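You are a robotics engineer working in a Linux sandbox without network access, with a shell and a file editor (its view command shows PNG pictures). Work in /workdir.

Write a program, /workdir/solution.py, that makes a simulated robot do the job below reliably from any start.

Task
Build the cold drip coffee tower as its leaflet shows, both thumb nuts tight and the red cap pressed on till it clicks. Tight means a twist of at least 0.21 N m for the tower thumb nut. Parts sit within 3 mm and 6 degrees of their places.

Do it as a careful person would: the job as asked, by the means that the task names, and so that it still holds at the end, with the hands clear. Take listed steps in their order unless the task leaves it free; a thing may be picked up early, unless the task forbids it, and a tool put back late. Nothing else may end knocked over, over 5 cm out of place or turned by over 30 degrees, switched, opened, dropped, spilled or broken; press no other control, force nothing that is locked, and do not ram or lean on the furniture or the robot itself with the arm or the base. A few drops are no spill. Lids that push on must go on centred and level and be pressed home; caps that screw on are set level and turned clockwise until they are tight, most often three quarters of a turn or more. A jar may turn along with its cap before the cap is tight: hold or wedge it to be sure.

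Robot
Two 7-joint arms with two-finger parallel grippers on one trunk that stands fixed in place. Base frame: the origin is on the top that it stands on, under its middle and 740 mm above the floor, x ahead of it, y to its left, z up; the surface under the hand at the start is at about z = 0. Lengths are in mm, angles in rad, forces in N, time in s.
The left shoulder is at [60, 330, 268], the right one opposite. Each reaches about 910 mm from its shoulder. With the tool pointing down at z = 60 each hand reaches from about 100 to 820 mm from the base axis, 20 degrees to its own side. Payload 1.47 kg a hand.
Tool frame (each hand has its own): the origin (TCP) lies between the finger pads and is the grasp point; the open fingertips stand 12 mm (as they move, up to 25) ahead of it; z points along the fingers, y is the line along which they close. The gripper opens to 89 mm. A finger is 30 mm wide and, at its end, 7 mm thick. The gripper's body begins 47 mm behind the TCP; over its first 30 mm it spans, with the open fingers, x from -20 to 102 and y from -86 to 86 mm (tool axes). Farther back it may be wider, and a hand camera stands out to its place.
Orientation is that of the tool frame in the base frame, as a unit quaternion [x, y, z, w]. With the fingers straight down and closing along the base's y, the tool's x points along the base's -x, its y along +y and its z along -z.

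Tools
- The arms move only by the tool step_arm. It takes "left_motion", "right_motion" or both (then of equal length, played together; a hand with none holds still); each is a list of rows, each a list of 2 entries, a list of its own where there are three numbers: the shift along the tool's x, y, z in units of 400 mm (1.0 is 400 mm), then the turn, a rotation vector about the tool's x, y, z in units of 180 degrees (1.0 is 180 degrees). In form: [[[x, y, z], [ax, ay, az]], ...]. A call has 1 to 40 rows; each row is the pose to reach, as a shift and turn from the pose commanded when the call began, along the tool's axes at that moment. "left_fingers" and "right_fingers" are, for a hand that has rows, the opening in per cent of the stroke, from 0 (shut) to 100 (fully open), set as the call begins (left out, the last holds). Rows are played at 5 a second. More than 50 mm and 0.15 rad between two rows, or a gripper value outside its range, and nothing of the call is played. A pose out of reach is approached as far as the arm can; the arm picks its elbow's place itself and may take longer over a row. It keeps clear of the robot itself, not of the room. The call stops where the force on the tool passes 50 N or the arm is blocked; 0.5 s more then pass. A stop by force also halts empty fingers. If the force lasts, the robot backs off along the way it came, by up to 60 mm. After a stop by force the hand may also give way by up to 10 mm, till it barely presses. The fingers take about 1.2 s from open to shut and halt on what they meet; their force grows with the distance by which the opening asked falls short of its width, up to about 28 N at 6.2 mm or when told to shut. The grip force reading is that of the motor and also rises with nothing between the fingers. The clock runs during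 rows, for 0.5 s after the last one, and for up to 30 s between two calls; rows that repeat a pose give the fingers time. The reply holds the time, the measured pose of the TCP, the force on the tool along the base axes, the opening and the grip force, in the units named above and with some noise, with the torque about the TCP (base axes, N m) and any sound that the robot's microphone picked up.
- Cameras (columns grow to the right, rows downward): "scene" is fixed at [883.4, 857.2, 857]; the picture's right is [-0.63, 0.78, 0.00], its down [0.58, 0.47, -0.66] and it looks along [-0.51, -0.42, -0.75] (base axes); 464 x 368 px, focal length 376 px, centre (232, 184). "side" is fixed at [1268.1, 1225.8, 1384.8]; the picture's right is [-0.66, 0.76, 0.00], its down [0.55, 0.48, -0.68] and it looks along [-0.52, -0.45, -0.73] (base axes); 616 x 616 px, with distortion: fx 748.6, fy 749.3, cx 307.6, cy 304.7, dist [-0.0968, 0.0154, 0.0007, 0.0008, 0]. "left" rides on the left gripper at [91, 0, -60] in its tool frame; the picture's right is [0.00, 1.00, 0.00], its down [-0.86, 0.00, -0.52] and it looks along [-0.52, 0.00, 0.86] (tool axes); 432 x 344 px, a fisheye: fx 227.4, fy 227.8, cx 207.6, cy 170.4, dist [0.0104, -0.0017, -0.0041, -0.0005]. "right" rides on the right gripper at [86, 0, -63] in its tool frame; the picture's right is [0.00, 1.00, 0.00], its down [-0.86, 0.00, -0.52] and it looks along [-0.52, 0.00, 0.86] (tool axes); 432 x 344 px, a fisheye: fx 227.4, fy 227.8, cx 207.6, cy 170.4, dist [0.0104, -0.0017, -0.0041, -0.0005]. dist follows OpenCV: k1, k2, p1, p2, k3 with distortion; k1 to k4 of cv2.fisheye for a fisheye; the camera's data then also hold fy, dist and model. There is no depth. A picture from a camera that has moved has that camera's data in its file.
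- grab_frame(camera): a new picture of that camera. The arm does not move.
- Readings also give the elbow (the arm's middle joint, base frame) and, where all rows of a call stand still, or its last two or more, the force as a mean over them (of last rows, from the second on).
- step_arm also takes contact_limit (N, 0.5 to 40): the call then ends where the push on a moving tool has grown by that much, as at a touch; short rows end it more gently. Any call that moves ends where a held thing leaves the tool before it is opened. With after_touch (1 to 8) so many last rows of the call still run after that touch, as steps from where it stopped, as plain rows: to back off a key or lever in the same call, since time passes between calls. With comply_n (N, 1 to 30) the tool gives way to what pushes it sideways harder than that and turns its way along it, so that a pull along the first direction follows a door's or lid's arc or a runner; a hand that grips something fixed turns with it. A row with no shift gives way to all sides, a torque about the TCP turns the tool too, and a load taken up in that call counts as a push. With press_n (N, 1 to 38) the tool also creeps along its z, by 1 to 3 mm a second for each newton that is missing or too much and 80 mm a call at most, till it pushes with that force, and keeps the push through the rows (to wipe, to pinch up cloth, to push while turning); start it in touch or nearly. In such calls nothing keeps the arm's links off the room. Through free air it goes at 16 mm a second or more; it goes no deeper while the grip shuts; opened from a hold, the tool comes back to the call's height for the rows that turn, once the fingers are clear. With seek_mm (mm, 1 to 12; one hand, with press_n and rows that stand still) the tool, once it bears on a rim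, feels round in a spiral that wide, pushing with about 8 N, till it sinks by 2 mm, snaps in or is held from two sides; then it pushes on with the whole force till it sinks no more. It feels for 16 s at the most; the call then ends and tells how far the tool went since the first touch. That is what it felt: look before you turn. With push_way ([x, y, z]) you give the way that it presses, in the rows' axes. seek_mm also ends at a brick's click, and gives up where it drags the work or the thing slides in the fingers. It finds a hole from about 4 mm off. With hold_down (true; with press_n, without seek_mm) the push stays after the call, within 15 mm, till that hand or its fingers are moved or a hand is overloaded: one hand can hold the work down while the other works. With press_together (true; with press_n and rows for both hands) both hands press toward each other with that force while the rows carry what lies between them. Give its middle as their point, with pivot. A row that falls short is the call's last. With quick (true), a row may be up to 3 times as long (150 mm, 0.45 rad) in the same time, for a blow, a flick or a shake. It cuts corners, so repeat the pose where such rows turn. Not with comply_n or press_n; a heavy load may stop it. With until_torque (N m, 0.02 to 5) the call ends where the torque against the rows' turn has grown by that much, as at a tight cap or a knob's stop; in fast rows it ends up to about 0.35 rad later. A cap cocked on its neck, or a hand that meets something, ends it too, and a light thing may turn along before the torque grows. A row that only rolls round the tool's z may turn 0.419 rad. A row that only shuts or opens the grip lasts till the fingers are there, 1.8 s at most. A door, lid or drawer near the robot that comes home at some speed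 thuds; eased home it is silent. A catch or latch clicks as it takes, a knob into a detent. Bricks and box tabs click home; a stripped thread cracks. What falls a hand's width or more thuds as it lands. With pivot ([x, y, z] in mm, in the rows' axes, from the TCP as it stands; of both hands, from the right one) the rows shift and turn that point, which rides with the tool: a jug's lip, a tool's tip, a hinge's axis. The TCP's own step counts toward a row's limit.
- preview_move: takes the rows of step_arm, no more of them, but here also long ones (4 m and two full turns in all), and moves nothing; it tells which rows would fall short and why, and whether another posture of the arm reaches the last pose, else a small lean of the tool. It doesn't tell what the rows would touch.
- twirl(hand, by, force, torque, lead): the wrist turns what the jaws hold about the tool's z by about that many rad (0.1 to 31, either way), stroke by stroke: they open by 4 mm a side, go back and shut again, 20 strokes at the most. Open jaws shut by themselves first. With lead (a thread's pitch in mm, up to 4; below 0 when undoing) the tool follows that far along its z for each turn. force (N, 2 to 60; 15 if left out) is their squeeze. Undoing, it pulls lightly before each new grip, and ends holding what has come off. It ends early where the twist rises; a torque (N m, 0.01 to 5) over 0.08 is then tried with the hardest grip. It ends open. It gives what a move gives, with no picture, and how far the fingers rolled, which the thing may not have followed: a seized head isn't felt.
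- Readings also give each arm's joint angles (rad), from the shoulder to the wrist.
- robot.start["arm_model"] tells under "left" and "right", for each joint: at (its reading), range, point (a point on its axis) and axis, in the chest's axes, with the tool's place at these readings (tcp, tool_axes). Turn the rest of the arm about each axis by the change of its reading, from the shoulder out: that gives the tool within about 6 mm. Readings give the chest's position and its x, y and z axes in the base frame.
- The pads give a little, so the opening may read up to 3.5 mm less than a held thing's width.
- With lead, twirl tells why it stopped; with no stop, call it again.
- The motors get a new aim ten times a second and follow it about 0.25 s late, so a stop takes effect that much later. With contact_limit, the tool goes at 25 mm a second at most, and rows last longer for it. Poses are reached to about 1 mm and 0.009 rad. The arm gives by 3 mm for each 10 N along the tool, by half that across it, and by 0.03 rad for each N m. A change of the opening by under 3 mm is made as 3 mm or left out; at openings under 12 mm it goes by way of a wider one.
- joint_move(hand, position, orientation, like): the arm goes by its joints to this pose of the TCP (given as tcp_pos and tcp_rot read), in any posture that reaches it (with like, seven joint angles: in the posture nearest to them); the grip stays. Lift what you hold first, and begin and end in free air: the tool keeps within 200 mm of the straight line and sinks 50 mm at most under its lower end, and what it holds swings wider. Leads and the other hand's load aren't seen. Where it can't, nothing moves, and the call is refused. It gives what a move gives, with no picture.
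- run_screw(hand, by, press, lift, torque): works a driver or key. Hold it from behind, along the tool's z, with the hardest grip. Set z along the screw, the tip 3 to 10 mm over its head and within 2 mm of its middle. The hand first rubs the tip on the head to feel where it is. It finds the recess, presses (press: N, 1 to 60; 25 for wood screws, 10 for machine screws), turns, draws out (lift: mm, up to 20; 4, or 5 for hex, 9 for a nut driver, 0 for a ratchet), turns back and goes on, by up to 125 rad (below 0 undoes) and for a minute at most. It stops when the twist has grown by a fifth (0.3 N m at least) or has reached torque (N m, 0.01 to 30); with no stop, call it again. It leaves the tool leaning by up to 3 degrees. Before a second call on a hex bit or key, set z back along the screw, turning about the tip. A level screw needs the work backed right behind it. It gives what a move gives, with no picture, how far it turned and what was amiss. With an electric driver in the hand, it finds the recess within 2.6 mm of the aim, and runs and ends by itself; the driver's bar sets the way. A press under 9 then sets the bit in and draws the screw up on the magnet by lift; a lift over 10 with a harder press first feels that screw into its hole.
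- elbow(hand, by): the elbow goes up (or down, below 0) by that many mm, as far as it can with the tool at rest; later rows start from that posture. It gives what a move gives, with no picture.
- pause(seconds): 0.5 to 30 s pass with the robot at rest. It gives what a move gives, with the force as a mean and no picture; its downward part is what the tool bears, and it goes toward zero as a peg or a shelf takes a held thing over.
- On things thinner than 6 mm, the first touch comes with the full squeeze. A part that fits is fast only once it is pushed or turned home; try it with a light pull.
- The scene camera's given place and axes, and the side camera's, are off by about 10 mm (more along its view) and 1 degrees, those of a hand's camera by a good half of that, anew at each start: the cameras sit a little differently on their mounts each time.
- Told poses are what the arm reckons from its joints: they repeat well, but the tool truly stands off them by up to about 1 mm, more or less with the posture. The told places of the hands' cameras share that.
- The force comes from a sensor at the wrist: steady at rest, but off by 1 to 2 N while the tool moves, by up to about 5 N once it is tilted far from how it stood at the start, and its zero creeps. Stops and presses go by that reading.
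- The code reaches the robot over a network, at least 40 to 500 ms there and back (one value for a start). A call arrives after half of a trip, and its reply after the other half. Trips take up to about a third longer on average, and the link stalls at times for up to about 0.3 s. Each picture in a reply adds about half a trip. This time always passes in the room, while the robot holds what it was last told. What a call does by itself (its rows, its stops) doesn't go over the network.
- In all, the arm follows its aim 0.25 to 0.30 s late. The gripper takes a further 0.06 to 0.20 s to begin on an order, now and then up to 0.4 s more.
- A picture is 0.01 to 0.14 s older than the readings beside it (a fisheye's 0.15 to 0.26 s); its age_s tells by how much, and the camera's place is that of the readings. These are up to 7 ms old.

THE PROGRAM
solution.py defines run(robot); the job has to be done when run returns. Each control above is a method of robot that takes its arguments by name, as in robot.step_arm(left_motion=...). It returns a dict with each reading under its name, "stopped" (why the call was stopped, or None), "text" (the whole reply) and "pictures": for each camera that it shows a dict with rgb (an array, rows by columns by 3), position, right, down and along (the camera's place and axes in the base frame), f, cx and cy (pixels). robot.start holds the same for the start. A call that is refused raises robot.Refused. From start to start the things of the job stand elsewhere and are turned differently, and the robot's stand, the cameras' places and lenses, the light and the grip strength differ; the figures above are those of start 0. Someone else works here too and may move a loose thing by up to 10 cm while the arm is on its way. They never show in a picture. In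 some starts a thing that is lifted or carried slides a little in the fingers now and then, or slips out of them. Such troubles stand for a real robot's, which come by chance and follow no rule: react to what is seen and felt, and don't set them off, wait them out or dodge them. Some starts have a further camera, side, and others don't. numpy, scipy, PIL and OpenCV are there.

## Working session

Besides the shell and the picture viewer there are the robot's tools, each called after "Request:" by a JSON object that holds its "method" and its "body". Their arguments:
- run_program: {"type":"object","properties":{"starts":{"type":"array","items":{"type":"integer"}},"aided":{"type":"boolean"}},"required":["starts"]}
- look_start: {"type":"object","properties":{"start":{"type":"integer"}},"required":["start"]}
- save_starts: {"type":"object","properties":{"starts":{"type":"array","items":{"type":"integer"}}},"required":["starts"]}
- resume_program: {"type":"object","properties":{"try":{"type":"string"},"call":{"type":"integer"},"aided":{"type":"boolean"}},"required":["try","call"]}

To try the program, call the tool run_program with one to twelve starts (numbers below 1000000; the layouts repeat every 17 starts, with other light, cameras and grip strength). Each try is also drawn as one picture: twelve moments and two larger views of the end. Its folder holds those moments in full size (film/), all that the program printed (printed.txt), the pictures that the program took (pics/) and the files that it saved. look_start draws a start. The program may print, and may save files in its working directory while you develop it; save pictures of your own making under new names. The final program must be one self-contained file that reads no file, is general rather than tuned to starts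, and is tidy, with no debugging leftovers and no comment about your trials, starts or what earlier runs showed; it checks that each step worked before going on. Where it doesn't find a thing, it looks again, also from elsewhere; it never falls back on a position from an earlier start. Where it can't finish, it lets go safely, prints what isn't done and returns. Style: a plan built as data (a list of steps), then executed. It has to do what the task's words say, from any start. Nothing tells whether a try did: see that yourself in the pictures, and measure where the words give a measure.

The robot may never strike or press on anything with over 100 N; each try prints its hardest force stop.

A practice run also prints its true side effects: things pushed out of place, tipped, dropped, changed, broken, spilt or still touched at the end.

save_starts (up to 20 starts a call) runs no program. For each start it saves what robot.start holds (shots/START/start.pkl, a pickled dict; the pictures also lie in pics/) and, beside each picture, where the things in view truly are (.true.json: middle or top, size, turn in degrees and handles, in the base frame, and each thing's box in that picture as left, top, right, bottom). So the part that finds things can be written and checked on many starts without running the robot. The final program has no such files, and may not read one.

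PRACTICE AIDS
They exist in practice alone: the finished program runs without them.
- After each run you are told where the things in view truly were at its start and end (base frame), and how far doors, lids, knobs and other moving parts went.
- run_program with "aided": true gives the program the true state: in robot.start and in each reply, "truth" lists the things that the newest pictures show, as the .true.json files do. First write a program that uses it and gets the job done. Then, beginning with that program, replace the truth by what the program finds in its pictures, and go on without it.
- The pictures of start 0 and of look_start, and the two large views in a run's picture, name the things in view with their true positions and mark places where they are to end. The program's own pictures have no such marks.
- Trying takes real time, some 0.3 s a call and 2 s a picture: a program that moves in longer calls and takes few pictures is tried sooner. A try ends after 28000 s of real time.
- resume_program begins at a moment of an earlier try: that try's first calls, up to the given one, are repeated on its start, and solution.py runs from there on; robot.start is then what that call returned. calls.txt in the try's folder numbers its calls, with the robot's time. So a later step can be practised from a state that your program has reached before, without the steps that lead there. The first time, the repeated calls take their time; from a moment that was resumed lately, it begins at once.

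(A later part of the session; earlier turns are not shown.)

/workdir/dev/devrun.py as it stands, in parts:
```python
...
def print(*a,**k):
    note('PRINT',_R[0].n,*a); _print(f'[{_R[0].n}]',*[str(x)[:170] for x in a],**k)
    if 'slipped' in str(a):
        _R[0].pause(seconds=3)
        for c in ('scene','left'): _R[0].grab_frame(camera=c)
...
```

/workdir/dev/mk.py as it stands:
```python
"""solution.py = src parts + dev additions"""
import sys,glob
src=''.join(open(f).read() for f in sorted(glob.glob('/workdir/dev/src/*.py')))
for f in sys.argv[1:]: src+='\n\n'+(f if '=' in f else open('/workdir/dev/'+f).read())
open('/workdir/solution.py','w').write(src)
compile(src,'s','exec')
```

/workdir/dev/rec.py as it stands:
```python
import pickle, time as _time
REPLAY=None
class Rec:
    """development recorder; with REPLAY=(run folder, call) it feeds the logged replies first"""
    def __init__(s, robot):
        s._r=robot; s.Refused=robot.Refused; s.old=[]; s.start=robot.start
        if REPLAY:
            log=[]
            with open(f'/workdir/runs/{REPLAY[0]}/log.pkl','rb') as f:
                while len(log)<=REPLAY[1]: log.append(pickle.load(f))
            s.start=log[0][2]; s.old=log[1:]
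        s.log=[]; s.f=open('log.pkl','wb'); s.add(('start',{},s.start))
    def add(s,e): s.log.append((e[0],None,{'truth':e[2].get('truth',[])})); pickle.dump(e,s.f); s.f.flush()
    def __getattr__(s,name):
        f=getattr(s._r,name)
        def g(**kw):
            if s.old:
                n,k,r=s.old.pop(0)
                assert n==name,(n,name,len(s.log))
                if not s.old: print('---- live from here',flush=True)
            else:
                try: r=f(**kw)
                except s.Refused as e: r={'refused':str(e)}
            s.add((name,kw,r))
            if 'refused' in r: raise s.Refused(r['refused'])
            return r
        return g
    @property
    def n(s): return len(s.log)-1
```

```bash
cd /workdir && cat dev/src/70_build.py
```

```text
# ---------------------------------------------------------------- handling the parts

@dataclass(frozen=True)
class Grip:
    width: float
    height: float          # over the part's foot: of the fingertips if it stands, of the pads if it lies on its side
    flange: float = 0.0    # the height that the fingers must stay above


GRIPS = {
    "carafe": Grip(58, 26), "shelf": Grip(16.5, 2), "cup": Grip(48.4, 33, 30), "sieve": Grip(11.2, 52.5),
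    "spreader": Grip(52, 2), "sleeve": Grip(22, 48), "nut": Grip(30, 2), "jar": Grip(58.4, 36),
    "valve": Grip(7.8, 60), "lid": Grip(58, 7.5), "cap": Grip(21.4, 2.5),
}
SIDE_GRIPS = {
    "carafe": Grip(58, 34), "cup": Grip(48.4, 53), "sieve": Grip(8, 33), "spreader": Grip(52, 20), "sleeve": Grip(15.6, 38),
    "nut": Grip(30, 20), "jar": Grip(58.4, 45), "valve": Grip(7.8, 37), "lid": Grip(58, 21), "cap": Grip(21.4, 16),
}
YAWS = np.radians(np.arange(0, 360, 15))
PITCHES = (0, 0.25, -0.25, 0.5, -0.5)
SEARCH = rings(1.2, 2.3, 3.4)
ROOM_TO_TAKE, ROOM_TO_LEAVE = 18.0, 8.0
HOVER = 18.0
STRAINED = 1.8
HEADLONG = 2.5
LEAD = 1.25 / (2 * np.pi)    # of the posts' thread, in mm a radian
TWIST = 0.28
UNLIKENESS = np.float32([0.1, 0, 0.4, 0, 0.5, 0.1, 0.08])
# Beside one of these in the fingers, its place looks so much nearer to the hand's camera than it is.
SEEN_NEARER = dict.fromkeys(["carafe", "cup", "sieve", "sleeve", "nut", "jar", "valve"], 0.65)


@dataclass(frozen=True)
class Grasp:
    """The tool's pose in a part's axes (standing for all the part's likenesses) and the width between the fingers."""
    tool: Pose
    width: float
    most_room: float = ROOM_TO_TAKE

    def opening(self, room):
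        return min(self.width + min(room, self.most_room), WIDEST)


def grasp_at(tips, axes, width):
    return Grasp(Pose(tips, axes) @ Pose(-fingertip(width) * UP), width)


def leaning_grasp(grip, yaw, pitch):
    """A grasp across a part's axis; where the fingers have to stay high for their lean, their lower half grips."""
    axes, least = fingers_down(yaw, pitch), grip.flange + 2 + 15 * abs(np.sin(pitch))
    aside = 6 * np.sign(axes[2, 0]) * (least > grip.height + 4)
    return grasp_at(max(grip.height, least) * UP + aside * heading(yaw), axes, grip.width)


def grasps(kind):
    """The grasps with which a part can be fitted into the tower."""
    grip = GRIPS[kind]
    if kind == "shelf":
        return [grasp_at(28.6 * heading(at) + grip.height * UP, fingers_down(at + side * np.pi / 2), grip.width)
                for at, side in ((np.radians(80), 1), (np.radians(100), -1))]
    return [leaning_grasp(grip, 0, pitch) for pitch in PITCHES]


def passing_grasps(kind):
    """Further grasps, good enough to take a part to a better place on the table."""
    grip = GRIPS[kind]
    if kind == "shelf":
        return [leaning_grasp(replace(grip, width=74), yaw, pitch) for pitch in PITCHES for yaw in (0, 0.7, -0.7)]
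    return [leaning_grasp(grip, 0, pitch) for pitch in (-0.8, 0.8)]


def side_grasps(kind, pose, leans):
    """Grasps across a fallen part that lean toward its top by these angles, with the camera on either side."""
    grip = SIDE_GRIPS[kind]
    point = pose(grip.height * UP) if pose.tilt < HEADLONG else pose.p * FLAT + 7 * UP
    toward = angle_about(UP, heading(np.pi / 2), pose.R[:, 1])
    found = []
    for lean in leans:
        back, across = (np.sin(angle) * heading(toward) + np.cos(angle) * UP for angle in (lean, lean - np.pi / 2))
        corner = point - (back + across) * min((point[2] - 2) / (back + across)[2], 10)
        found += [Grasp(pose.inv() @ grasp_at(corner + 15 * across, axes, grip.width).tool, grip.width, 10)
                  for axes in (fingers_down(toward + np.pi, lean), fingers_down(toward, -lean))]
    return found


def likenesses(kind, pose):
    """The poses that a part cannot be told apart in, as far as a grasp on it stays level."""
    yaws = (0, np.pi) if kind == "shelf" else YAWS if abs(pose.R[2, 2]) > 0.8 else (0,)
    return [pose @ upright(0, 0, 0, yaw) for yaw in yaws]


def rolled(pose, angle, step, lead=0.0):
    """Poses that roll the tool about its z in steps, and advance it by lead for each radian."""
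    return [pose @ upright(0, 0, lead * part, part) for part in np.linspace(0, angle, int(abs(angle) / step) + 2)[1:]]


def roll_of(start, pose):
    return (start.inv() @ pose).yaw


def height_of(thing):
    return thing.pose(np.vstack(pieces(thing.kind)))[:, 2].max()


@dataclass(frozen=True)
class Errand:
    """One arm's way of taking a part from its origin to a place, with its postures over both."""
    arm: Arm
    grasp: Grasp
    origin: Pose
    above: np.ndarray
    place: Pose
    aloft: np.ndarray
    hover: np.ndarray


class Hands:
    """Picks parts up, sets them down and fits them together."""

    def __init__(self, bench, scout):
        self.bench, self.scout = bench, scout

    def ways_to(self, arm, part, poses, grasp, room):
        """Approaches to a grasp on a part at any of these poses."""
        opening = grasp.opening(room)
        return self.bench.approaches(arm, [pose @ grasp.tool for pose in poses], hand_balls(opening),
                                     laden_balls(opening, part, grasp.tool.inv()), part)

    def errand(self, part, arm, grasp, starts, ends, height):
        """Joins an approach to a part's origin with one to its place, by a lane unless nothing else is left; or None."""
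        if not starts or not ends:
            return None
        hold = grasp.tool.inv()
        hand = laden_balls(grasp.width, part, hold)
        firsts, lasts = (np.float32([way.bottom for way in ways]) for ways in (starts, ends))
        costs = np.add.outer([way.cost + 0.03 * np.abs(way.top - arm.q) @ JOINT_COST for way in starts],
                             [way.cost for way in ends])
        costs += np.abs(firsts[:, None] - lasts) @ UNLIKENESS
        for by_air in [False] * 5 + [arm.load or self.bench.cramped]:
            i, j = np.unravel_index(costs.argmin(), costs.shape)
            start, end = starts[i], ends[j]
            hover = arm.chain.follow(end.top, stepped([arm.chain.pose(end.top), end.goal.raised(height)], 30))
            if len(hover) and (by_air or self.bench.haul(arm, start.bottom, hover[-1], height + 4, hand, part)):
                return Errand(arm, grasp, start.goal @ hold, start.top, end.goal @ hold, end.top, hover[-1])
            costs += 2 * np.outer(*(np.exp(-np.abs(rows - rows[k]) @ JOINT_COST) for rows, k in ((firsts, i), (lasts, j))))
        return None

    def choices(self, part, pose, options, room):
        """The arms and grasps with which a part can be handled at a pose, with their approaches; strained ones last."""
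        strained = []
        for grasp in options:
            for arm in self.bench.handiest(pose.p):
                ways = self.ways_to(arm, part, likenesses(part.kind, pose), grasp, room)
                if ways and ways[0].cost < STRAINED + 8 / room:
                    yield arm, grasp, ways
                elif ways:
                    strained.append((arm, grasp, ways))
        yield from sorted(strained, key=lambda choice: choice[2][0].cost)

    def delivery(self, part, origin, height, placers):
        """The errand of the first of the placers that can take a part from an origin, or None."""
        origins = likenesses(part.kind, origin)
        errands = (self.errand(part, arm, grasp, self.ways_to(arm, part, origins, grasp, ROOM_TO_TAKE), ends, height)
                   for arm, grasp, ends in placers)
        return next(filter(None, errands), None)

    def removal(self, part, places, pickers):
        """The errand of the first of the pickers that can take a part to one of these poses on the table, or None."""
        for arm, grasp, starts in pickers:
            lift = max(2 - hand_gaps([places[0] @ grasp.tool], finger_balls(grasp.width), level(0))[0], 0)
            ends = self.ways_to(arm, part, [place.raised(lift) for place in places], grasp, ROOM_TO_LEAVE)
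            errand = lift < 10 and self.errand(part, arm, grasp, starts, ends, HOVER)
            if errand:
                return errand
        return None

    def free_spots(self, part, arms, count=12):
        """Bare places of the table, those that are easiest for these arms first."""
        bench = self.bench
        spots = np.array([(x, y, 0.0) for x in range(-100, 800, 50) for y in range(-600, 900, 50)])
        radius = np.ptp(np.vstack(pieces(part.kind)), axis=0).max() / 2
        clutter = np.array(bench.clutter([part]))
        clutter[:, 7] = 0
        room = np.minimum(bench.floor_space(spots) - 40, distances(spots, clutter).min(1)) - radius
        strain = sum((arm.reach(spots) - 420) ** 2 for arm in arms) / 100 ** 2
        order = np.argsort(strain + 150 / np.maximum(room, 1) + np.linalg.norm(spots - part.pose.p, axis=1) / 150)
        return [upright(*spots[k], yaw) for k in order[room[order] > 20][:count]
                for yaw in ((0, np.pi / 2) if part.kind == "shelf" else (0,))]

    def fetch(self, part, place, height):
        """Brings a part to so high over its place; if no grasp suits both ends, by way of a free spot."""
        options = grasps(part.kind)
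        placers, again = itertools.tee(self.choices(part, place, options, ROOM_TO_LEAVE))
        errand = self.delivery(part, part.pose, height, placers)
        if not errand:
            few = 5 if self.bench.cramped else 2
            placers = list(again)[:few]
            takers = self.choices(part, part.pose, options + passing_grasps(part.kind), ROOM_TO_TAKE)
            pickers = list(itertools.islice(takers, few))
            if not placers or not pickers:
                raise Cramped(f"no arm can {'take' if placers else 'set'} the {part.kind} there")
            for spot in self.free_spots(part, [pickers[0][0], placers[0][0]]):
                errand = self.delivery(part, spot, height, placers)
                passing = errand and self.removal(part, likenesses(part.kind, spot), pickers)
                if passing:
                    self.take(part, passing)
                    self.set_down(passing.arm, passing.place)
                    break
            else:
                raise Cramped(f"there is no room to pass the {part.kind} on")
        self.take(part, errand)
        return errand

    def side_pickers(self, part, pose, leans):
        return list(itertools.islice(self.choices(part, pose, side_grasps(part.kind, pose, leans), ROOM_TO_TAKE), 6))

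    def righting(self, part, pose):
        """An errand that gives a fallen part at a pose a quarter turn toward upright, or None."""
        tilt = SIDE_TILTS[part.kind] * (pose.tilt > HEADLONG)
        pickers = self.side_pickers(part, pose, (0.8, 1.0, 0.6))
        spots = self.free_spots(part, [pickers[0][0]], 6) if pickers else []
        errands = (self.removal(part, [spot @ resting(part.kind, tilt, yaw) for yaw in YAWS], pickers) for spot in spots)
        return next(filter(None, errands), None)

    def relaying(self, part):
        """An errand that lays a fallen part down, as it is, at another place where it can be righted; or None."""
        tilt = np.pi if part.pose.tilt > HEADLONG else SIDE_TILTS[part.kind]
        pickers = self.side_pickers(part, part.pose, (0, 0.35, -0.35, 0.7, -0.7))
        spots = self.free_spots(part, [pickers[0][0]], 30) if pickers else []
        for spot, skew in itertools.product(spots, (0, 0.7, -0.7, 1.5, -1.5, np.pi)):
            place = spot @ resting(part.kind, tilt, pickers[0][0].bearing(spot.p) + np.pi + skew)
            errand = np.linalg.norm(spot.p - spot_under(part)) > 30 and self.removal(part, [place], pickers)
            if errand and self.righting(part, place):
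                return errand
        return None

    def stand_up(self, part):
        """Brings a fallen part one step nearer to standing upright, and leaves it to be found anew."""
        errand = self.righting(part, part.pose) or self.relaying(part)
        if not errand:
            raise Cramped(f"no arm can stand the {part.kind} up")
        self.take(part, errand)
        self.set_down(errand.arm, errand.place)
        self.scout.forget(part)

    def take(self, part, errand):
        """Picks a part up and carries it to over its place."""
        arm, grasp = errand.arm, errand.grasp
        part.pose = errand.origin
        self.bench.travel(arm, errand.above)
        arm.fingers(grasp.opening(ROOM_TO_TAKE))
        try:
            self.close_in(arm, part, grasp)
        except Trouble:
            self.scout.forget(part)
            arm.shunned.append(arm.q)
            raise
        self.scout.measure(arm.look(), part, 3)
        arm.grip(part)
        arm.move(arm.aim.raised(20), step=8)
        self.carry(arm, errand)

    def close_in(self, arm, part, grasp):
        self.confirm(arm, part)
        tips = (part.pose @ grasp.tool)(fingertip(grasp.width) * UP)
        arm.move((part.pose @ grasp.tool).raised(max(height_of(part) - tips[2], 0) + 18), step=20, rest=2)
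        self.confirm(arm, part)
        arm.move(part.pose @ grasp.tool, step=5, contact_limit=8)
        arm.fingers(0)
        if abs(arm.opening + 0.8 - grasp.width) > 3:
            raise Trouble(f"the fingers shut to {arm.opening:.0f} mm on the {part.kind}")

    def confirm(self, arm, part):
        """Makes sure from above that a part is where it was, and measures it."""
        view, before = arm.look(), part.pose
        chart = self.scout.take_stock([view], part.pose.p, 200, part)
        if part not in self.bench.loose:
            raise Trouble(f"the {part.kind} is not where it was")
        self.scout.identify(chart, BOLD_PARTS + FINE_PARTS)
        self.scout.measure(view, part, 10)
        if np.linalg.norm(part.pose.p - before.p) > 12:
            raise Trouble(f"the {part.kind} has moved")

    def carry(self, arm, errand):
        """Takes the held part to just over its place: low and along a lane if there is one, else through free air."""
        hover = arm.chain.pose(errand.hover)
        drop = (hover @ arm.hold).p[2] - errand.place.p[2] + 4
        for leeway in (LEEWAY, LEEWAY, 2 * LEEWAY):
            haul = self.bench.haul(arm, arm.q, errand.hover, drop, arm.hand(), arm.load, leeway)
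            if haul:
                before, swivel, after = haul
                arm.tour(before)
                if arm.swing(swivel):
                    return arm.tour(after)
        self.bench.swing(arm, errand.aloft)
        arm.move(hover, step=CARRY_STEP)

    def set_down(self, arm, spot):
        """Sets the held part on the table right under it."""
        part = arm.load
        self.sight_load(arm, arm.look())
        goal = spot @ arm.hold.inv()
        gap, = hand_gaps([goal], finger_balls(arm.opening), level(0))
        arm.glide(goal.raised(-min(gap - 1, 5)), step=1.5, contact_limit=4)
        self.let_go(arm)
        part.pose = upright(*spot.p[:2], 0, spot.yaw)

    def put_away(self, arm):
        """Takes the held part to a free spot and leaves it there."""
        self.bench.rise(arm)
        self.sight_load(arm, arm.look())
        self.bench.rise(arm)
        part, hand = arm.load, Grasp(arm.hold.inv(), arm.opening)
        for spot in self.free_spots(part, [arm]):
            places = [spot @ resting(part.kind, arm.rest_tilt, yaw) for yaw in YAWS]
            errand = self.removal(part, places, [(arm, hand, [Approach(0, arm.aim, arm.q, arm.q)])])
            if errand:
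                self.carry(arm, errand)
                return self.set_down(arm, errand.place)
        raise Cramped(f"there is no room to put the {part.kind} down")

    def unload(self):
        """As a last resort, lowers what a hand holds onto whatever is under it."""
        for arm in self.bench.arms:
            if arm.load:
                arm.glide(arm.aim.raised(-arm.load.pose.p[2] - 2), step=3, contact_limit=4)
                self.let_go(arm)

    def let_go(self, arm):
        arm.load = None
        if arm.opening > 3:
            arm.fingers(min(arm.opening + 1 + ROOM_TO_LEAVE, WIDEST))
        arm.move(arm.aim.raised(25), step=10, rest=2)

    def sight_load(self, arm, view):
        """Measures how the held part sits in the fingers, where it may have slid."""
        part, others, held = arm.load, self.bench.besides(arm.load), arm.tool @ arm.hold
        spread = np.array([0.8, 0.8, 1.5, 0.02, 0.02, 0.03 * (part.kind == "shelf")])
        firm, part.pose = best_fit([view], part.kind, [held], spread * [1, 1, 0.07, 1, 1, 1], others)
        slides = [held.raised(-by) for by in (2.5, 5, 7.5, 10)]
        if firm < CONVINCING:
            slides += [held.raised(-by) for by in np.arange(13, height_of(part) - arm.tool.p[2] + 25, 3)]
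            slides += [held.shifted(by * arm.tool.R[:, 0]) for by in (-6, -3, 3, 6)]
        score, pose = best_fit([view], part.kind, slides, spread, others)
        if score > firm + 0.05:
            part.pose = pose
        arm.hold = arm.tool.inv() @ part.pose
        return max(firm, score)

    def place_of(self, step):
        base = self.bench.base.pose
        return upright(*base([step.x, 0, 0])[:2], step.seat, base.yaw)

    def sight(self, arm, step):
        """Measures the held part and what is to take it in one picture, so that the camera's errors cancel.

        Gives the place to aim at: in line with the mate, and as near the base's axis as the play allows.
        """
        bench, view = self.bench, arm.look()
        self.scout.follow_tower(view)
        self.sight_load(arm, view)
        place = self.place_of(step)
        if step.mate != "base":
            built = [part for part in bench.tower if part.kind in ("base", step.mate)][-1]
            spread = np.array([1, 1, 0.2, 0, 0, 0.005 * (step.mate == "posts")])
            _, mate = best_fit([view], step.mate, [built.pose], spread, bench.besides(built), (2.5, 1.5, 1.5))
            in_line = upright(*mate([step.x, 0, 0])[:2], step.seat, mate.yaw)
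            off = (place.p - in_line.p) * FLAT
            place = in_line.shifted(unit(off) * min(np.linalg.norm(off), step.play))
        return place.shifted(-SEEN_NEARER.get(step.kind, 0) * heading(arm.aim.yaw))

    def seat(self, arm, step, likeness):
        """Lowers the held part into its place, feeling round for the way in wherever it comes to rest too high."""
        twist = upright(0, 0, 0, likeness.yaw - self.bench.base.pose.yaw)
        ledges = np.subtract(step.ledges, step.seat)
        arm.move((self.sight(arm, step) @ twist @ arm.hold.inv()).raised(ledges[0] + 4), step=3, rest=2)
        place = self.sight(arm, step) @ twist
        arm.move((place @ arm.hold.inv()).raised(ledges[0] + 2), step=3)
        untried, offset, rim = list(SEARCH), np.zeros(3), ledges[0]
        for probe in range(2 * len(SEARCH)):
            goal = (place @ arm.hold.inv()).shifted(offset)
            height = self.lower(arm, goal, ledges)
            if height < min(0.45 * ledges[-1], 8):
                return
            push = arm.read("contact_force") * FLAT
            if height < rim - 5.5:
                untried, rim = [offset + each for each in SEARCH], height
            arm.glide(goal.raised(height + 1.5), step=2)
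            if probe % 8 == 2:
                self.sight_load(arm, arm.look())
            elif untried:
                lead = offset + 1.2 * unit(push) if np.linalg.norm(push) > 1.5 else np.mean(untried, 0)
                offset = untried.pop(np.linalg.norm(untried - lead, axis=1).argmin())
            else:
                break
            aside = (place @ arm.hold.inv()).shifted(offset)
            arm.glide(aside.raised(arm.aim.p[2] - aside.p[2]), step=1, contact_limit=4)
        raise Trouble(f"the {arm.load.kind} does not go in")

    def lower(self, arm, goal, ledges):
        """Goes down toward the goal till something is met, slowly where that may be; gives the height left."""
        slow = [(ledge + 4, ledge - 5) for ledge in ledges] + [(7, -3)]
        heights = [arm.aim.p[2] - goal.p[2]]
        while heights[-1] > -3:
            heights.append(heights[-1] - (1.4 if any(high + 3 > heights[-1] > low for high, low in slow) else 4))
        for first in range(1, len(heights), 38):
            if arm.glide_through([goal.raised(height) for height in heights[first:first + 38]], contact_limit=4):
                break
        return arm.tool.p[2] - goal.p[2]

    def screw(self, arm, nut, middle, way):
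        """Turns a nut on stroke by stroke, slowly so that the tool keeps on its axis; tells whether it took the twist."""
        back, forth = self.bench.roll_room(arm, arm.q, middle, arm.hand(), nut)
        stroke, opening, start = back + forth, arm.opening, middle @ upright(0, 0, 0, -back)
        if stroke < 0.7:
            arm.shunned.append(arm.q)
            raise Trouble("the wrist has no room to turn")
        for _ in np.arange(0, way + 12, stroke):
            arm.expect(start, arm.glide_through([arm.aim] * 2 + rolled(arm.aim, -roll_of(start, arm.aim), 0.3), opening))
            arm.glide(start, opening=0, rest=2)
            if abs(arm.opening + 0.8 - GRIPS["nut"].width) > 3:
                raise Trouble(f"the fingers shut to {arm.opening:.0f} mm on the nut")
            idle = arm.read("moment")[2]
            arm.glide_through(rolled(start, stroke, 0.15, LEAD), until_torque=0.12)
            for pose in rolled(arm.aim, max(stroke - roll_of(start, arm.aim), 0), 0.06)[:10]:
                if arm.read("moment")[2] - idle > TWIST:
                    return True
                if roll_of(start, pose) < stroke - 0.02:
                    arm.glide_through([pose])
        return False
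```

```bash
cd /workdir && cat dev/src/80_plan.py; cat dev/src/00_head.py
```

```text
# ---------------------------------------------------------------- the job

@dataclass(frozen=True)
class Step:
    action: str
    kind: str
    mate: str              # what takes the part
    seat: float            # height of its foot in its place
    ledges: tuple = ()     # heights of its foot at which it may catch on the way there
    x: float = 0.0         # along the base, from its middle
    play: float = 0.0      # how far it can safely be set off its mate's middle

    def __str__(self):
        return f"{self.action} the {self.kind}" + ("" if not self.x else " on one post" if self.x < 0 else " on the other post")


PLAN = [
    Step("set", "carafe", "base", 20, (24.2,)),
    Step("set", "shelf", "posts", 106, (212,)),
    Step("set", "cup", "shelf", 92, (118,), play=0.6),
    Step("set", "sieve", "cup", 96, (146,), play=0.5),
    Step("set", "spreader", "cup", 140, (160, 146), play=0.6),
    Step("set", "sleeve", "posts", 118, (212,), -POST),
    Step("set", "sleeve", "posts", 118, (212,), POST),
    Step("set", "shelf", "posts", 184, (212,)),
    Step("set", "nut", "posts", 203.5, (212,), -POST),
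    Step("tighten", "nut", "posts", 196, x=-POST),
    Step("set", "nut", "posts", 203.5, (212,), POST),
    Step("tighten", "nut", "posts", 196, x=POST),
    Step("set", "jar", "shelf", 178, (196,), play=0.6),
    Step("set", "valve", "jar", 182, (246, 185.5), play=0.4),
    Step("set", "lid", "jar", 240, (269, 261, 246), play=0.5),
    Step("set", "cap", "valve", 263, (269,)),
    Step("press", "cap", "valve", 262),
]
TRIES = 10
HARDEST_PUSH = 43.0


class Builder:
    """Carries out the steps of the plan."""

    def __init__(self, robot):
        self.bench = Bench(robot)
        self.scout = Scout(self.bench)
        self.hands = Hands(self.bench, self.scout)

    def carry_out(self, step):
        """Tries a step till it works."""
        self.bench.cramped = False
        for _ in range(TRIES):
            try:
                self.empty_hands()
                return getattr(self, step.action)(step)
            except Lost:
                raise
            except Trouble as trouble:
                print(f"{step}: {trouble}")
                if isinstance(trouble, Cramped):
                    self.make_do(step.kind)
        raise Trouble(f"gave up after {TRIES} tries")

    def make_do(self, kind):
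        """Allows narrower ways; if these do not help, also those that have failed before, and has the part sought anew."""
        bench = self.bench
        if bench.cramped:
            for arm in bench.arms:
                arm.shunned.clear()
            for part in bench.besides(*(arm.load for arm in bench.arms)):
                if part.kind == kind:
                    self.scout.forget(part)
        bench.cramped = True

    def find(self, kind):
        """The part of a kind that is nearest to the base; one that has fallen over is stood up first."""
        bench = self.bench
        for _ in range(5):
            for wanted in ("base", kind):
                if wanted in bench.missing:
                    self.scout.hunt(wanted)
            parts = [part for part in bench.loose if part.kind == kind]
            if not parts or not bench.tower:
                raise Lost(f"the {kind if bench.tower else 'base'} is nowhere to be seen")
            part = min(parts, key=lambda part: (part.pose.tilt < 0.5, np.linalg.norm(part.pose.p - bench.base.pose.p)))
            if part.pose.tilt < 0.5:
                return part
            self.hands.stand_up(part)
        raise Trouble(f"the {kind} does not stay upright")

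    def set(self, step):
        bench, hands, part = self.bench, self.hands, self.find(step.kind)
        errand = hands.fetch(part, hands.place_of(step), step.ledges[0] - step.seat + HOVER)
        arm, bench.link.heard = errand.arm, ""
        try:
            hands.seat(arm, step, errand.place)
        except Slip as slip:
            print(f"{step}: {slip}")
        hands.let_go(arm)
        part.pose = hands.place_of(step)
        if self.inspect(arm, part)[0] < BORNE_OUT:
            arm.move(arm.aim.raised(30), rest=2)
            if self.inspect(arm, part)[0] < BORNE_OUT:
                self.scout.forget(part)
                raise Trouble(f"the {part.kind} is not to be seen in its place")
        part.pose = hands.place_of(step)
        bench.loose.remove(part)
        bench.tower.append(part)

    def inspect(self, arm, part, rises=(0,)):
        """Measures a part of the tower, which may stand higher than thought by any of these; gives agreement and pose."""
        view = arm.look()
        self.scout.follow_tower(view)
        spread = np.array([1, 1, 1.5, 0, 0, 0.01 * (part.kind == "shelf")])
        return best_fit([view], part.kind, [part.pose.raised(rise) for rise in rises], spread, self.bench.besides(part))

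    def built(self, step):
        parts, place = [part for part in self.bench.tower if part.kind == step.kind], self.hands.place_of(step)
        return min(parts, key=lambda part: np.linalg.norm(part.pose.p - place.p))

    def go_over(self, part, grasp, opening, rolling=False):
        """Brings the arm that can best get at a part of the tower (and roll about it) to just over it."""
        bench, bare = self.bench, hand_balls(opening)
        goals = [pose @ grasp.tool for pose in likenesses(part.kind, part.pose)]
        options = [(way.cost + 0.1 * np.abs(way.top - arm.q) @ JOINT_COST + abs(arm.reach(part.pose.p) - 420) / 300, arm, way)
                   for arm in bench.arms for way in bench.approaches(arm, goals, bare, bare, part)]
        least, best = np.inf, None
        for cost, arm, way in sorted(options, key=lambda option: option[0]):
            if rolling and cost < least:
                cost += 4 / (sum(bench.roll_room(arm, way.bottom, way.goal, bare, part)) + 0.05) - 1.4
            if cost < least:
                least, best = cost, (arm, way)
        if not best:
            raise Cramped(f"no arm can get at the {part.kind}")
        arm, way = best
        bench.travel(arm, way.top)
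        arm.fingers(opening)
        arm.move(way.goal.raised(22), step=20, rest=2)
        return arm

    def tighten(self, step):
        """Runs a nut down its thread, looking at it between rounds of strokes, till it takes the twist."""
        nut, grasp = self.built(step), grasps("nut")[0]
        opening = grasp.opening(10)
        arm, tight = self.go_over(nut, grasp, opening, rolling=True), False
        for _ in range(6):
            score, seen = self.inspect(arm, nut, step.seat - nut.pose.p[2] + np.arange(4) * 2.5)
            if score < BORNE_OUT:
                raise Trouble("the nut is not to be seen on its post")
            left = np.clip(seen.p[2] - step.seat, 0, 7.5)
            nut.pose = self.hands.place_of(step).raised(left)
            if tight and left < 2.5:
                return
            middle = Pose(upright(*seen.p[:2], step.seat + 3)(grasp.tool.p), fingers_down(arm.aim.yaw))
            arm.move(middle, step=4, contact_limit=6)
            tight = self.hands.screw(arm, nut, middle, left / LEAD)
            arm.fingers(opening)
            arm.move(middle.raised(24), step=8, rest=2)
        raise Trouble("the nut does not get tight")

    def press(self, step):
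        """Pushes on the cap with the shut fingers, a little harder each time and straight down, till it clicks."""
        link, cap = self.bench.link, self.built(step)
        if link.clicked:
            return
        top = grasp_at(14.9 * UP, fingers_down(0), 0)
        arm = self.go_over(cap, top, 0)
        score, seen = self.inspect(arm, cap, (-3, 0, 3))
        if score < BORNE_OUT:
            raise Trouble("the cap is not to be seen on the valve")
        goal = Pose(seen(top.tool.p), arm.aim.R)
        arm.move(goal.raised(5), step=5, rest=2, contact_limit=6)
        idle = arm.read("contact_force")[2]
        arm.glide(goal.raised(-6), step=1, contact_limit=4)
        aims, touch = [arm.aim], arm.tool.p
        while not link.clicked and len(aims) < 16 and arm.read("contact_force")[2] - idle < HARDEST_PUSH:
            aims.append(aims[-1].shifted(0.8 * (touch - arm.tool.p) * FLAT - 1.3 * UP))
            if arm.glide(aims[-1], rest=1):
                break
            arm.aim = aims[-1]
        arm.glide_through([aim for aim in aims[::-1] if aim.p[2] >= arm.aim.p[2]] + [aims[0].raised(2)])
        arm.move(goal.raised(25), step=10, rest=2)
        if not link.clicked:
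            raise Trouble("the cap did not click")

    def empty_hands(self):
        """Sets down what a hand still holds."""
        for arm in self.bench.arms:
            if arm.load and not arm.holding:
                self.scout.forget(arm.load)
                arm.load = None
            elif arm.load:
                self.hands.put_away(arm)
            elif arm.read("gripper_force") > 10 and arm.opening > 3:
                self.hands.let_go(arm)

    def withdraw(self):
        """Leaves both hands empty and clear of the work."""
        retreats = [functools.partial(self.bench.make_way, arm) for arm in self.bench.arms]
        for move in [self.empty_hands, self.hands.unload] + retreats:
            try:
                move()
            except Trouble as trouble:
                print(f"While clearing the hands: {trouble}")


def run(robot):
    builder, left = Builder(robot), list(PLAN)
    try:
        builder.scout.survey()
        while left:
            builder.carry_out(left[0])
            left.pop(0)
    except Exception as trouble:
        print(f"Stopped: {trouble}.")
    builder.withdraw()
    print("Not done: " + "; ".join(map(str, left)) if left else "The tower is built.")
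"""Builds the cold drip coffee tower of the leaflet with a two-armed robot.

The hand cameras survey the table, and models of the parts are fitted to the pictures. The steps of PLAN (near the end
of the file) are then carried out one by one; each is checked by sight, force or sound, and tried again if it fails.

Lengths are in mm, angles in rad, forces in N; places are in the base frame unless said otherwise.
"""
import functools
import itertools
from dataclasses import dataclass, field, replace

import cv2
import numpy as np
from scipy.spatial.transform import Rotation

HANDS = ("left", "right")
UP = np.array([0.0, 0.0, 1.0])
FLAT = np.array([1.0, 1.0, 0.0])


class Trouble(Exception):
    """A step did not go as planned."""


class Refusal(Trouble):
    """The robot does not carry out a call."""


class Cramped(Trouble):
    """No way has been found that leaves the usual room."""


class Slip(Trouble):
    """The held part has left the fingers."""


class Lost(Trouble):
    """A part is nowhere on the table."""


# ---------------------------------------------------------------- geometry

def unit(v):
    return v / np.maximum(np.linalg.norm(v, axis=-1, keepdims=True), 1e-12)


def wrap(angle, period=2 * np.pi):
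    return (angle + period / 2) % period - period / 2


def heading(angle):
    return np.array([np.cos(angle), np.sin(angle), 0.0])


def rings(*radii):
    """Level offsets in rings, about as far apart as the first ring's radius."""
    return [radius * heading(angle) for radius in radii
            for angle in np.linspace(0, 2 * np.pi, round(6 * radius / radii[0]), endpoint=False)]


def turn(vector):
    return Rotation.from_rotvec(vector).as_matrix()


def turn_of(matrix):
    return Rotation.from_matrix(matrix).as_rotvec()


def spin(axis, angles):
    """Rotation matrices about one axis for an array of angles."""
    k = np.cross(np.eye(3), axis)
    angles = np.asarray(angles, float)[..., None, None]
    return np.eye(3) + np.sin(angles) * k + (1 - np.cos(angles)) * (k @ k)


def angle_about(axis, a, b):
    """The angle that turns a into b about axis."""
    along = (a * axis).sum(-1) * (b * axis).sum(-1)
    return np.arctan2((np.cross(a, b) * axis).sum(-1), (a * b).sum(-1) - along)


@dataclass(frozen=True)
class Pose:
    p: np.ndarray
    R: np.ndarray = field(default_factory=lambda: np.eye(3))

    def __matmul__(self, other):
        return Pose(self.p + self.R @ other.p, self.R @ other.R)

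    def __call__(self, points):
        return np.asarray(points) @ self.R.T + self.p

    def inv(self):
        return Pose(-self.R.T @ self.p, self.R.T)

    def shifted(self, by):
        return Pose(self.p + by, self.R)

    def raised(self, dz):
        return self.shifted(dz * UP)

    def toward(self, other, share):
        return Pose(self.p + share * (other.p - self.p), self.R @ turn(share * turn_of(self.R.T @ other.R)))

    @property
    def yaw(self):
        return np.arctan2(self.R[1, 0], self.R[0, 0])

    @property
    def tilt(self):
        return np.arccos(np.clip(self.R[2, 2], -1, 1))


ORIGIN = Pose(np.zeros(3))


def stepped(poses, step):
    """Poses that follow the first one along straight lines through the others, no more than a step apart."""
    lengths = [max(np.linalg.norm(b.p - a.p) / step, np.linalg.norm(turn_of(a.R.T @ b.R)) / 0.13) + 1e-6
               for a, b in zip(poses, poses[1:])]
    marks = np.r_[0, np.cumsum(lengths)]
    places = np.interp(np.linspace(0, marks[-1], int(marks[-1]) + 2)[1:], marks, np.arange(len(poses)))
    legs = np.minimum(places.astype(int), len(poses) - 2)
    return [poses[k].toward(poses[k + 1], place - k) for k, place in zip(legs, places)]


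def upright(x, y, z=0.0, yaw=0.0):
    return Pose(np.array([x, y, z], float), spin(UP, yaw))


def fingers_down(yaw, pitch=0.0):
    """Tool axes with the camera's side toward yaw, pitched about the closing line."""
    return spin(UP, yaw) @ np.diag([1.0, -1.0, -1.0]) @ spin(heading(np.pi / 2), pitch)
```

```bash
cd /workdir && python - <<'E'
import pickle,glob
f=open(sorted(glob.glob('runs/031_*/log.pkl'))[0],'rb') if glob.glob('runs/031_*/log.pkl') else None
print(glob.glob('runs/*/log.pkl'))
E
ls runs/031_start206; tail -n 8 runs/031_start206/printed.txt | cut -c1-250; grep -l "moment" dev/*.py; df -h /workdir | tail -1; python dev/mk.py rec.py devrun.py; md5sum solution.py
```

```text
['runs/018_start118/log.pkl', 'runs/010_start13/log.pkl', 'runs/018_start112/log.pkl', 'runs/026_start105/log.pkl', 'runs/009_start13/log.pkl', 'runs/005_start14/log.pkl', 'runs/014_start14/log.pkl', 'runs/017_start107/log.pkl', 'runs/017_start103/log.pkl', 'runs/050_start332/log.pkl', 'runs/017_start102/log.pkl', 'runs/016_start30/log.pkl', 'runs/016_start14/log.pkl', 'runs/022_start118/log.pkl', 'runs/029_start194/log.pkl', 'runs/018_start115/log.pkl', 'runs/008_start13/log.pkl', 'runs/017_start106/log.pkl', 'runs/015_start30/log.pkl', 'runs/018_start117/log.pkl', 'runs/033_start233/log.pkl', 'runs/018_start116/log.pkl', 'runs/025_start153/log.pkl', 'runs/018_start111/log.pkl', 'runs/011_start13/log.pkl', 'runs/020_start119/log.pkl', 'runs/037_start312/log.pkl', 'runs/029_start189/log.pkl', 'runs/014_start13/log.pkl', 'runs/015_start13/log.pkl', 'runs/017_start110/log.pkl', 'runs/007_start13/log.pkl', 'runs/017_start108/log.pkl', 'runs/018_start114/log.pkl', 'runs/019_start119/log.pkl', 'runs/015_start14/log.pkl', 'runs/024_start153/log.pkl', 'runs/030_start206/log.pkl', 'runs/018_start113/log.pkl',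 'runs/017_start104/log.pkl', 'runs/020_start122/log.pkl', 'runs/017_start105/log.pkl', 'runs/017_start109/log.pkl', 'runs/006_start13/log.pkl', 'runs/021_start118/log.pkl', 'runs/029_start200/log.pkl']
calls.txt
film.png
looks.pkl
notes.txt
printed.txt
solution.py
[279] set the nut on one post: the nut slipped out of the fingers
[718] The tower is built.
dev/fake.py
dev/probe_build.py
dev/probe_nut.py
dev/showlog.py
dev/sol.py
dev/t13.py
/dev/vda        252G  3.4G   78G   5% /
4ddecd2043fc7e2796ab488213ff680d  solution.py
```

Request:
{"method": "run_program", "body": {"starts": [347,348,349,350], "aided": true}}

```text
start 347: the program ran to its end; ended at 967 s after 539 calls; force stops 0; side effects: none; picture: runs/057_start347/film.png
truly, at the start (base frame, mm): drip tower base middle [532.0, 228.0, 106.0], turned 123.0 degrees; amber carafe middle [174.0, 261.0, 33.0], turned -62.0 degrees; tower shelf middle [-17.0, 169.0, 6.0], turned 36.0 degrees; white filter cup middle [272.0, -91.0, 27.0], turned 53.0 degrees; stemmed sieve middle [299.0, 17.0, 32.0], turned 105.0 degrees; black drip spreader middle [133.0, 158.0, 8.0], turned -49.0 degrees; brass post sleeve middle [199.0, 27.0, 33.0], turned 10.0 degrees; brass post sleeve middle [635.0, 315.0, 33.0], turned -99.0 degrees; tower shelf middle [557.0, 484.0, 6.0], turned -137.0 degrees; clear water jar middle [357.0, 350.0, 34.0], turned 0.0 degrees; drip valve middle [444.0, 382.0, 44.0], turned -104.0 degrees; wooden jar lid middle [461.0, 108.0, 8.0], turned -41.0 degrees; tower thumb nut middle [311.0, 127.0, 8.0], turned 46.0 degrees; tower thumb nut middle [221.0, 82.0, 8.0], turned -8.0 degrees; red valve cap middle [693.0, 390.0, 8.0], turned -23.0 degrees; cold drip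 tower leaflet middle [326.0, 602.0, 133.0], turned 53.0 degrees
truly, at the end (base frame, mm): drip tower base middle [531.0, 228.0, 106.0], turned 123.0 degrees; amber carafe middle [531.0, 228.0, 53.0], turned -119.0 degrees; tower shelf middle [532.0, 227.0, 190.0], turned 123.0 degrees; white filter cup middle [533.0, 228.0, 119.0], turned 116.0 degrees; stemmed sieve middle [532.0, 228.0, 128.0], turned 152.0 degrees; black drip spreader middle [532.0, 228.0, 147.0], turned -45.0 degrees; brass post sleeve middle [493.0, 286.0, 151.0], turned 71.0 degrees; brass post sleeve middle [570.0, 169.0, 151.0], turned -112.0 degrees; tower shelf middle [532.0, 228.0, 112.0], turned -57.0 degrees; clear water jar middle [532.0, 228.0, 212.0], turned -12.0 degrees; drip valve middle [532.0, 227.0, 226.0], turned -145.0 degrees; wooden jar lid middle [532.0, 228.0, 248.0], turned -13.0 degrees; tower thumb nut middle [570.0, 169.0, 203.0], turned 62.0 degrees; tower thumb nut middle [493.0, 286.0, 203.0], turned 34.0 degrees; red valve cap middle [532.0, 227.0, 270.0], turned -37.0 degrees; cold drip tower leaflet middle [326.0, 602.0, 133.0], turned 53.0 degrees
[539] The tower is built.

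start 348: the program ran to its end; ended at 1145 s after 643 calls; force stops 0; side effects: none; picture: runs/057_start348/film.png
truly, at the start (base frame, mm): drip tower base middle [285.0, 299.0, 106.0], turned 43.0 degrees; amber carafe middle [149.0, 140.0, 33.0], turned -170.0 degrees; tower shelf middle [398.0, -65.0, 6.0], turned 18.0 degrees; white filter cup middle [397.0, 106.0, 27.0], turned -143.0 degrees; stemmed sieve middle [468.0, 313.0, 32.0], turned 139.0 degrees; black drip spreader middle [545.0, 120.0, 8.0], turned -37.0 degrees; brass post sleeve middle [262.0, 93.0, 33.0], turned 178.0 degrees; brass post sleeve middle [467.0, 461.0, 33.0], turned 32.0 degrees; tower shelf middle [339.0, 512.0, 6.0], turned -33.0 degrees; clear water jar middle [527.0, 599.0, 34.0], turned 63.0 degrees; drip valve middle [405.0, 786.0, 44.0], turned 29.0 degrees; wooden jar lid middle [541.0, 447.0, 8.0], turned -125.0 degrees; tower thumb nut middle [213.0, 479.0, 8.0], turned -22.0 degrees; tower thumb nut middle [332.0, 714.0, 8.0], turned -101.0 degrees; red valve cap middle [466.0, 397.0, 8.0], turned 78.0 degrees
truly, at the end (base frame, mm): drip tower base middle [285.0, 299.0, 106.0], turned 43.0 degrees; amber carafe middle [285.0, 300.0, 53.0], turned -121.0 degrees; tower shelf middle [285.0, 299.0, 190.0], turned 43.0 degrees; white filter cup middle [286.0, 299.0, 119.0], turned -114.0 degrees; stemmed sieve middle [286.0, 300.0, 128.0], turned 138.0 degrees; black drip spreader middle [287.0, 299.0, 147.0], turned 3.0 degrees; brass post sleeve middle [234.0, 251.0, 151.0], turned -169.0 degrees; brass post sleeve middle [337.0, 347.0, 151.0], turned 5.0 degrees; tower shelf middle [286.0, 299.0, 112.0], turned -137.0 degrees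; clear water jar middle [286.0, 299.0, 212.0], turned -179.0 degrees; drip valve middle [287.0, 299.0, 226.0], turned 121.0 degrees; wooden jar lid middle [286.0, 299.0, 248.0], turned 38.0 degrees; tower thumb nut middle [234.0, 251.0, 203.0], turned -33.0 degrees; tower thumb nut middle [336.0, 347.0, 203.0], turned -162.0 degrees; red valve cap middle [287.0, 299.0, 270.0], turned 76.0 degrees; cold drip tower leaflet middle [43.0, 670.0, 133.0], turned 96.0 degrees
[45] set the carafe: the carafe has slid in the fingers
[70] set the carafe: the carafe is not where it was
[418] set the nut on the other post: the nut slipped out of the fingers
[643] The tower is built.

start 349: the program ran to its end; ended at 1088 s after 602 calls; force stops 0; side effects: none; picture: runs/057_start349/film.png
truly, at the start (base frame, mm): drip tower base middle [274.0, 402.0, 106.0], turned -171.0 degrees; amber carafe middle [510.0, 292.0, 33.0], turned -43.0 degrees; tower shelf middle [222.0, 43.0, 6.0], turned -77.0 degrees; white filter cup middle [505.0, -33.0, 27.0], turned 33.0 degrees; stemmed sieve middle [337.0, 133.0, 32.0], turned 110.0 degrees; black drip spreader middle [392.0, -32.0, 8.0], turned -70.0 degrees; brass post sleeve middle [191.0, 211.0, 33.0], turned -148.0 degrees; brass post sleeve middle [520.0, 522.0, 33.0], turned 127.0 degrees; tower shelf middle [244.0, 705.0, 6.0], turned -134.0 degrees; clear water jar middle [405.0, 701.0, 34.0], turned -61.0 degrees; drip valve middle [468.0, 549.0, 44.0], turned 1.0 degrees; wooden jar lid middle [496.0, 430.0, 8.0], turned 145.0 degrees; tower thumb nut middle [297.0, 263.0, 8.0], turned 85.0 degrees; tower thumb nut middle [315.0, 543.0, 8.0], turned 152.0 degrees; red valve cap middle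 [488.0, 687.0, 8.0], turned -100.0 degrees; cold drip tower leaflet middle [13.0, 637.0, 133.0], turned 82.0 degrees
truly, at the end (base frame, mm): drip tower base middle [274.0, 402.0, 106.0], turned -171.0 degrees; amber carafe middle [273.0, 401.0, 53.0], turned -17.0 degrees; tower shelf middle [273.0, 402.0, 190.0], turned -171.0 degrees; white filter cup middle [274.0, 402.0, 119.0], turned 117.0 degrees; stemmed sieve middle [274.0, 402.0, 128.0], turned 179.0 degrees; black drip spreader middle [274.0, 402.0, 147.0], turned 14.0 degrees; brass post sleeve middle [205.0, 391.0, 151.0], turned -90.0 degrees; brass post sleeve middle [343.0, 413.0, 151.0], turned 121.0 degrees; tower shelf middle [274.0, 402.0, 112.0], turned 8.0 degrees; clear water jar middle [274.0, 402.0, 212.0], turned -67.0 degrees; drip valve middle [274.0, 403.0, 226.0], turned 56.0 degrees; wooden jar lid middle [273.0, 402.0, 248.0], turned -146.0 degrees; tower thumb nut middle [204.0, 391.0, 203.0], turned 102.0 degrees; tower thumb nut middle [343.0, 412.0, 203.0], turned 126.0 degrees; red valve cap middle [274.0, 403.0, 270.0], turned -107.0 degrees
[40] set the carafe: the carafe is not where it was
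[602] The tower is built.

start 350: the program ran to its end; ended at 1128 s after 589 calls; force stops 0; side effects: none; picture: runs/057_start350/film.png
truly, at the start (base frame, mm): drip tower base middle [195.0, 2.0, 106.0], turned 174.0 degrees; amber carafe middle [319.0, -176.0, 33.0], turned -22.0 degrees; tower shelf middle [-49.0, -188.0, 6.0], turned 44.0 degrees; white filter cup middle [357.0, -84.0, 27.0], turned 5.0 degrees; stemmed sieve middle [241.0, -383.0, 32.0], turned 81.0 degrees; black drip spreader middle [394.0, -309.0, 8.0], turned 79.0 degrees; brass post sleeve middle [371.0, 96.0, 33.0], turned -48.0 degrees; brass post sleeve middle [322.0, 339.0, 33.0], turned 74.0 degrees; tower shelf middle [168.0, 255.0, 6.0], turned 90.0 degrees; clear water jar middle [296.0, 180.0, 34.0], turned -146.0 degrees; drip valve middle [348.0, -2.0, 44.0], turned -144.0 degrees; wooden jar lid middle [213.0, 438.0, 8.0], turned -172.0 degrees; tower thumb nut middle [179.0, -101.0, 8.0], turned 164.0 degrees; tower thumb nut middle [422.0, 210.0, 8.0], turned 112.0 degrees; red valve cap middle [356.0, 423.0, 8.0], turned 171.0 degrees
truly, at the end (base frame, mm): drip tower base middle [196.0, 2.0, 106.0], turned 174.0 degrees; amber carafe middle [195.0, 2.0, 53.0], turned 32.0 degrees; tower shelf middle [196.0, 2.0, 190.0], turned 173.0 degrees; white filter cup middle [196.0, 3.0, 119.0], turned 33.0 degrees; stemmed sieve middle [196.0, 3.0, 128.0], turned 179.0 degrees; black drip spreader middle [196.0, 3.0, 147.0], turned 148.0 degrees; brass post sleeve middle [266.0, -5.0, 151.0], turned -58.0 degrees; brass post sleeve middle [126.0, 10.0, 151.0], turned 1.0 degrees; tower shelf middle [196.0, 2.0, 112.0], turned 173.0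 degrees; clear water jar middle [195.0, 2.0, 212.0], turned -137.0 degrees; drip valve middle [196.0, 2.0, 226.0], turned -120.0 degrees; wooden jar lid middle [196.0, 2.0, 248.0], turned 61.0 degrees; tower thumb nut middle [265.0, -5.0, 203.0], turned -147.0 degrees; tower thumb nut middle [126.0, 10.0, 203.0], turned 129.0 degrees; red valve cap middle [196.0, 2.0, 270.0], turned 90.0 degrees
[492] set the lid: the lid slipped out of the fingers
[589] The tower is built.
```

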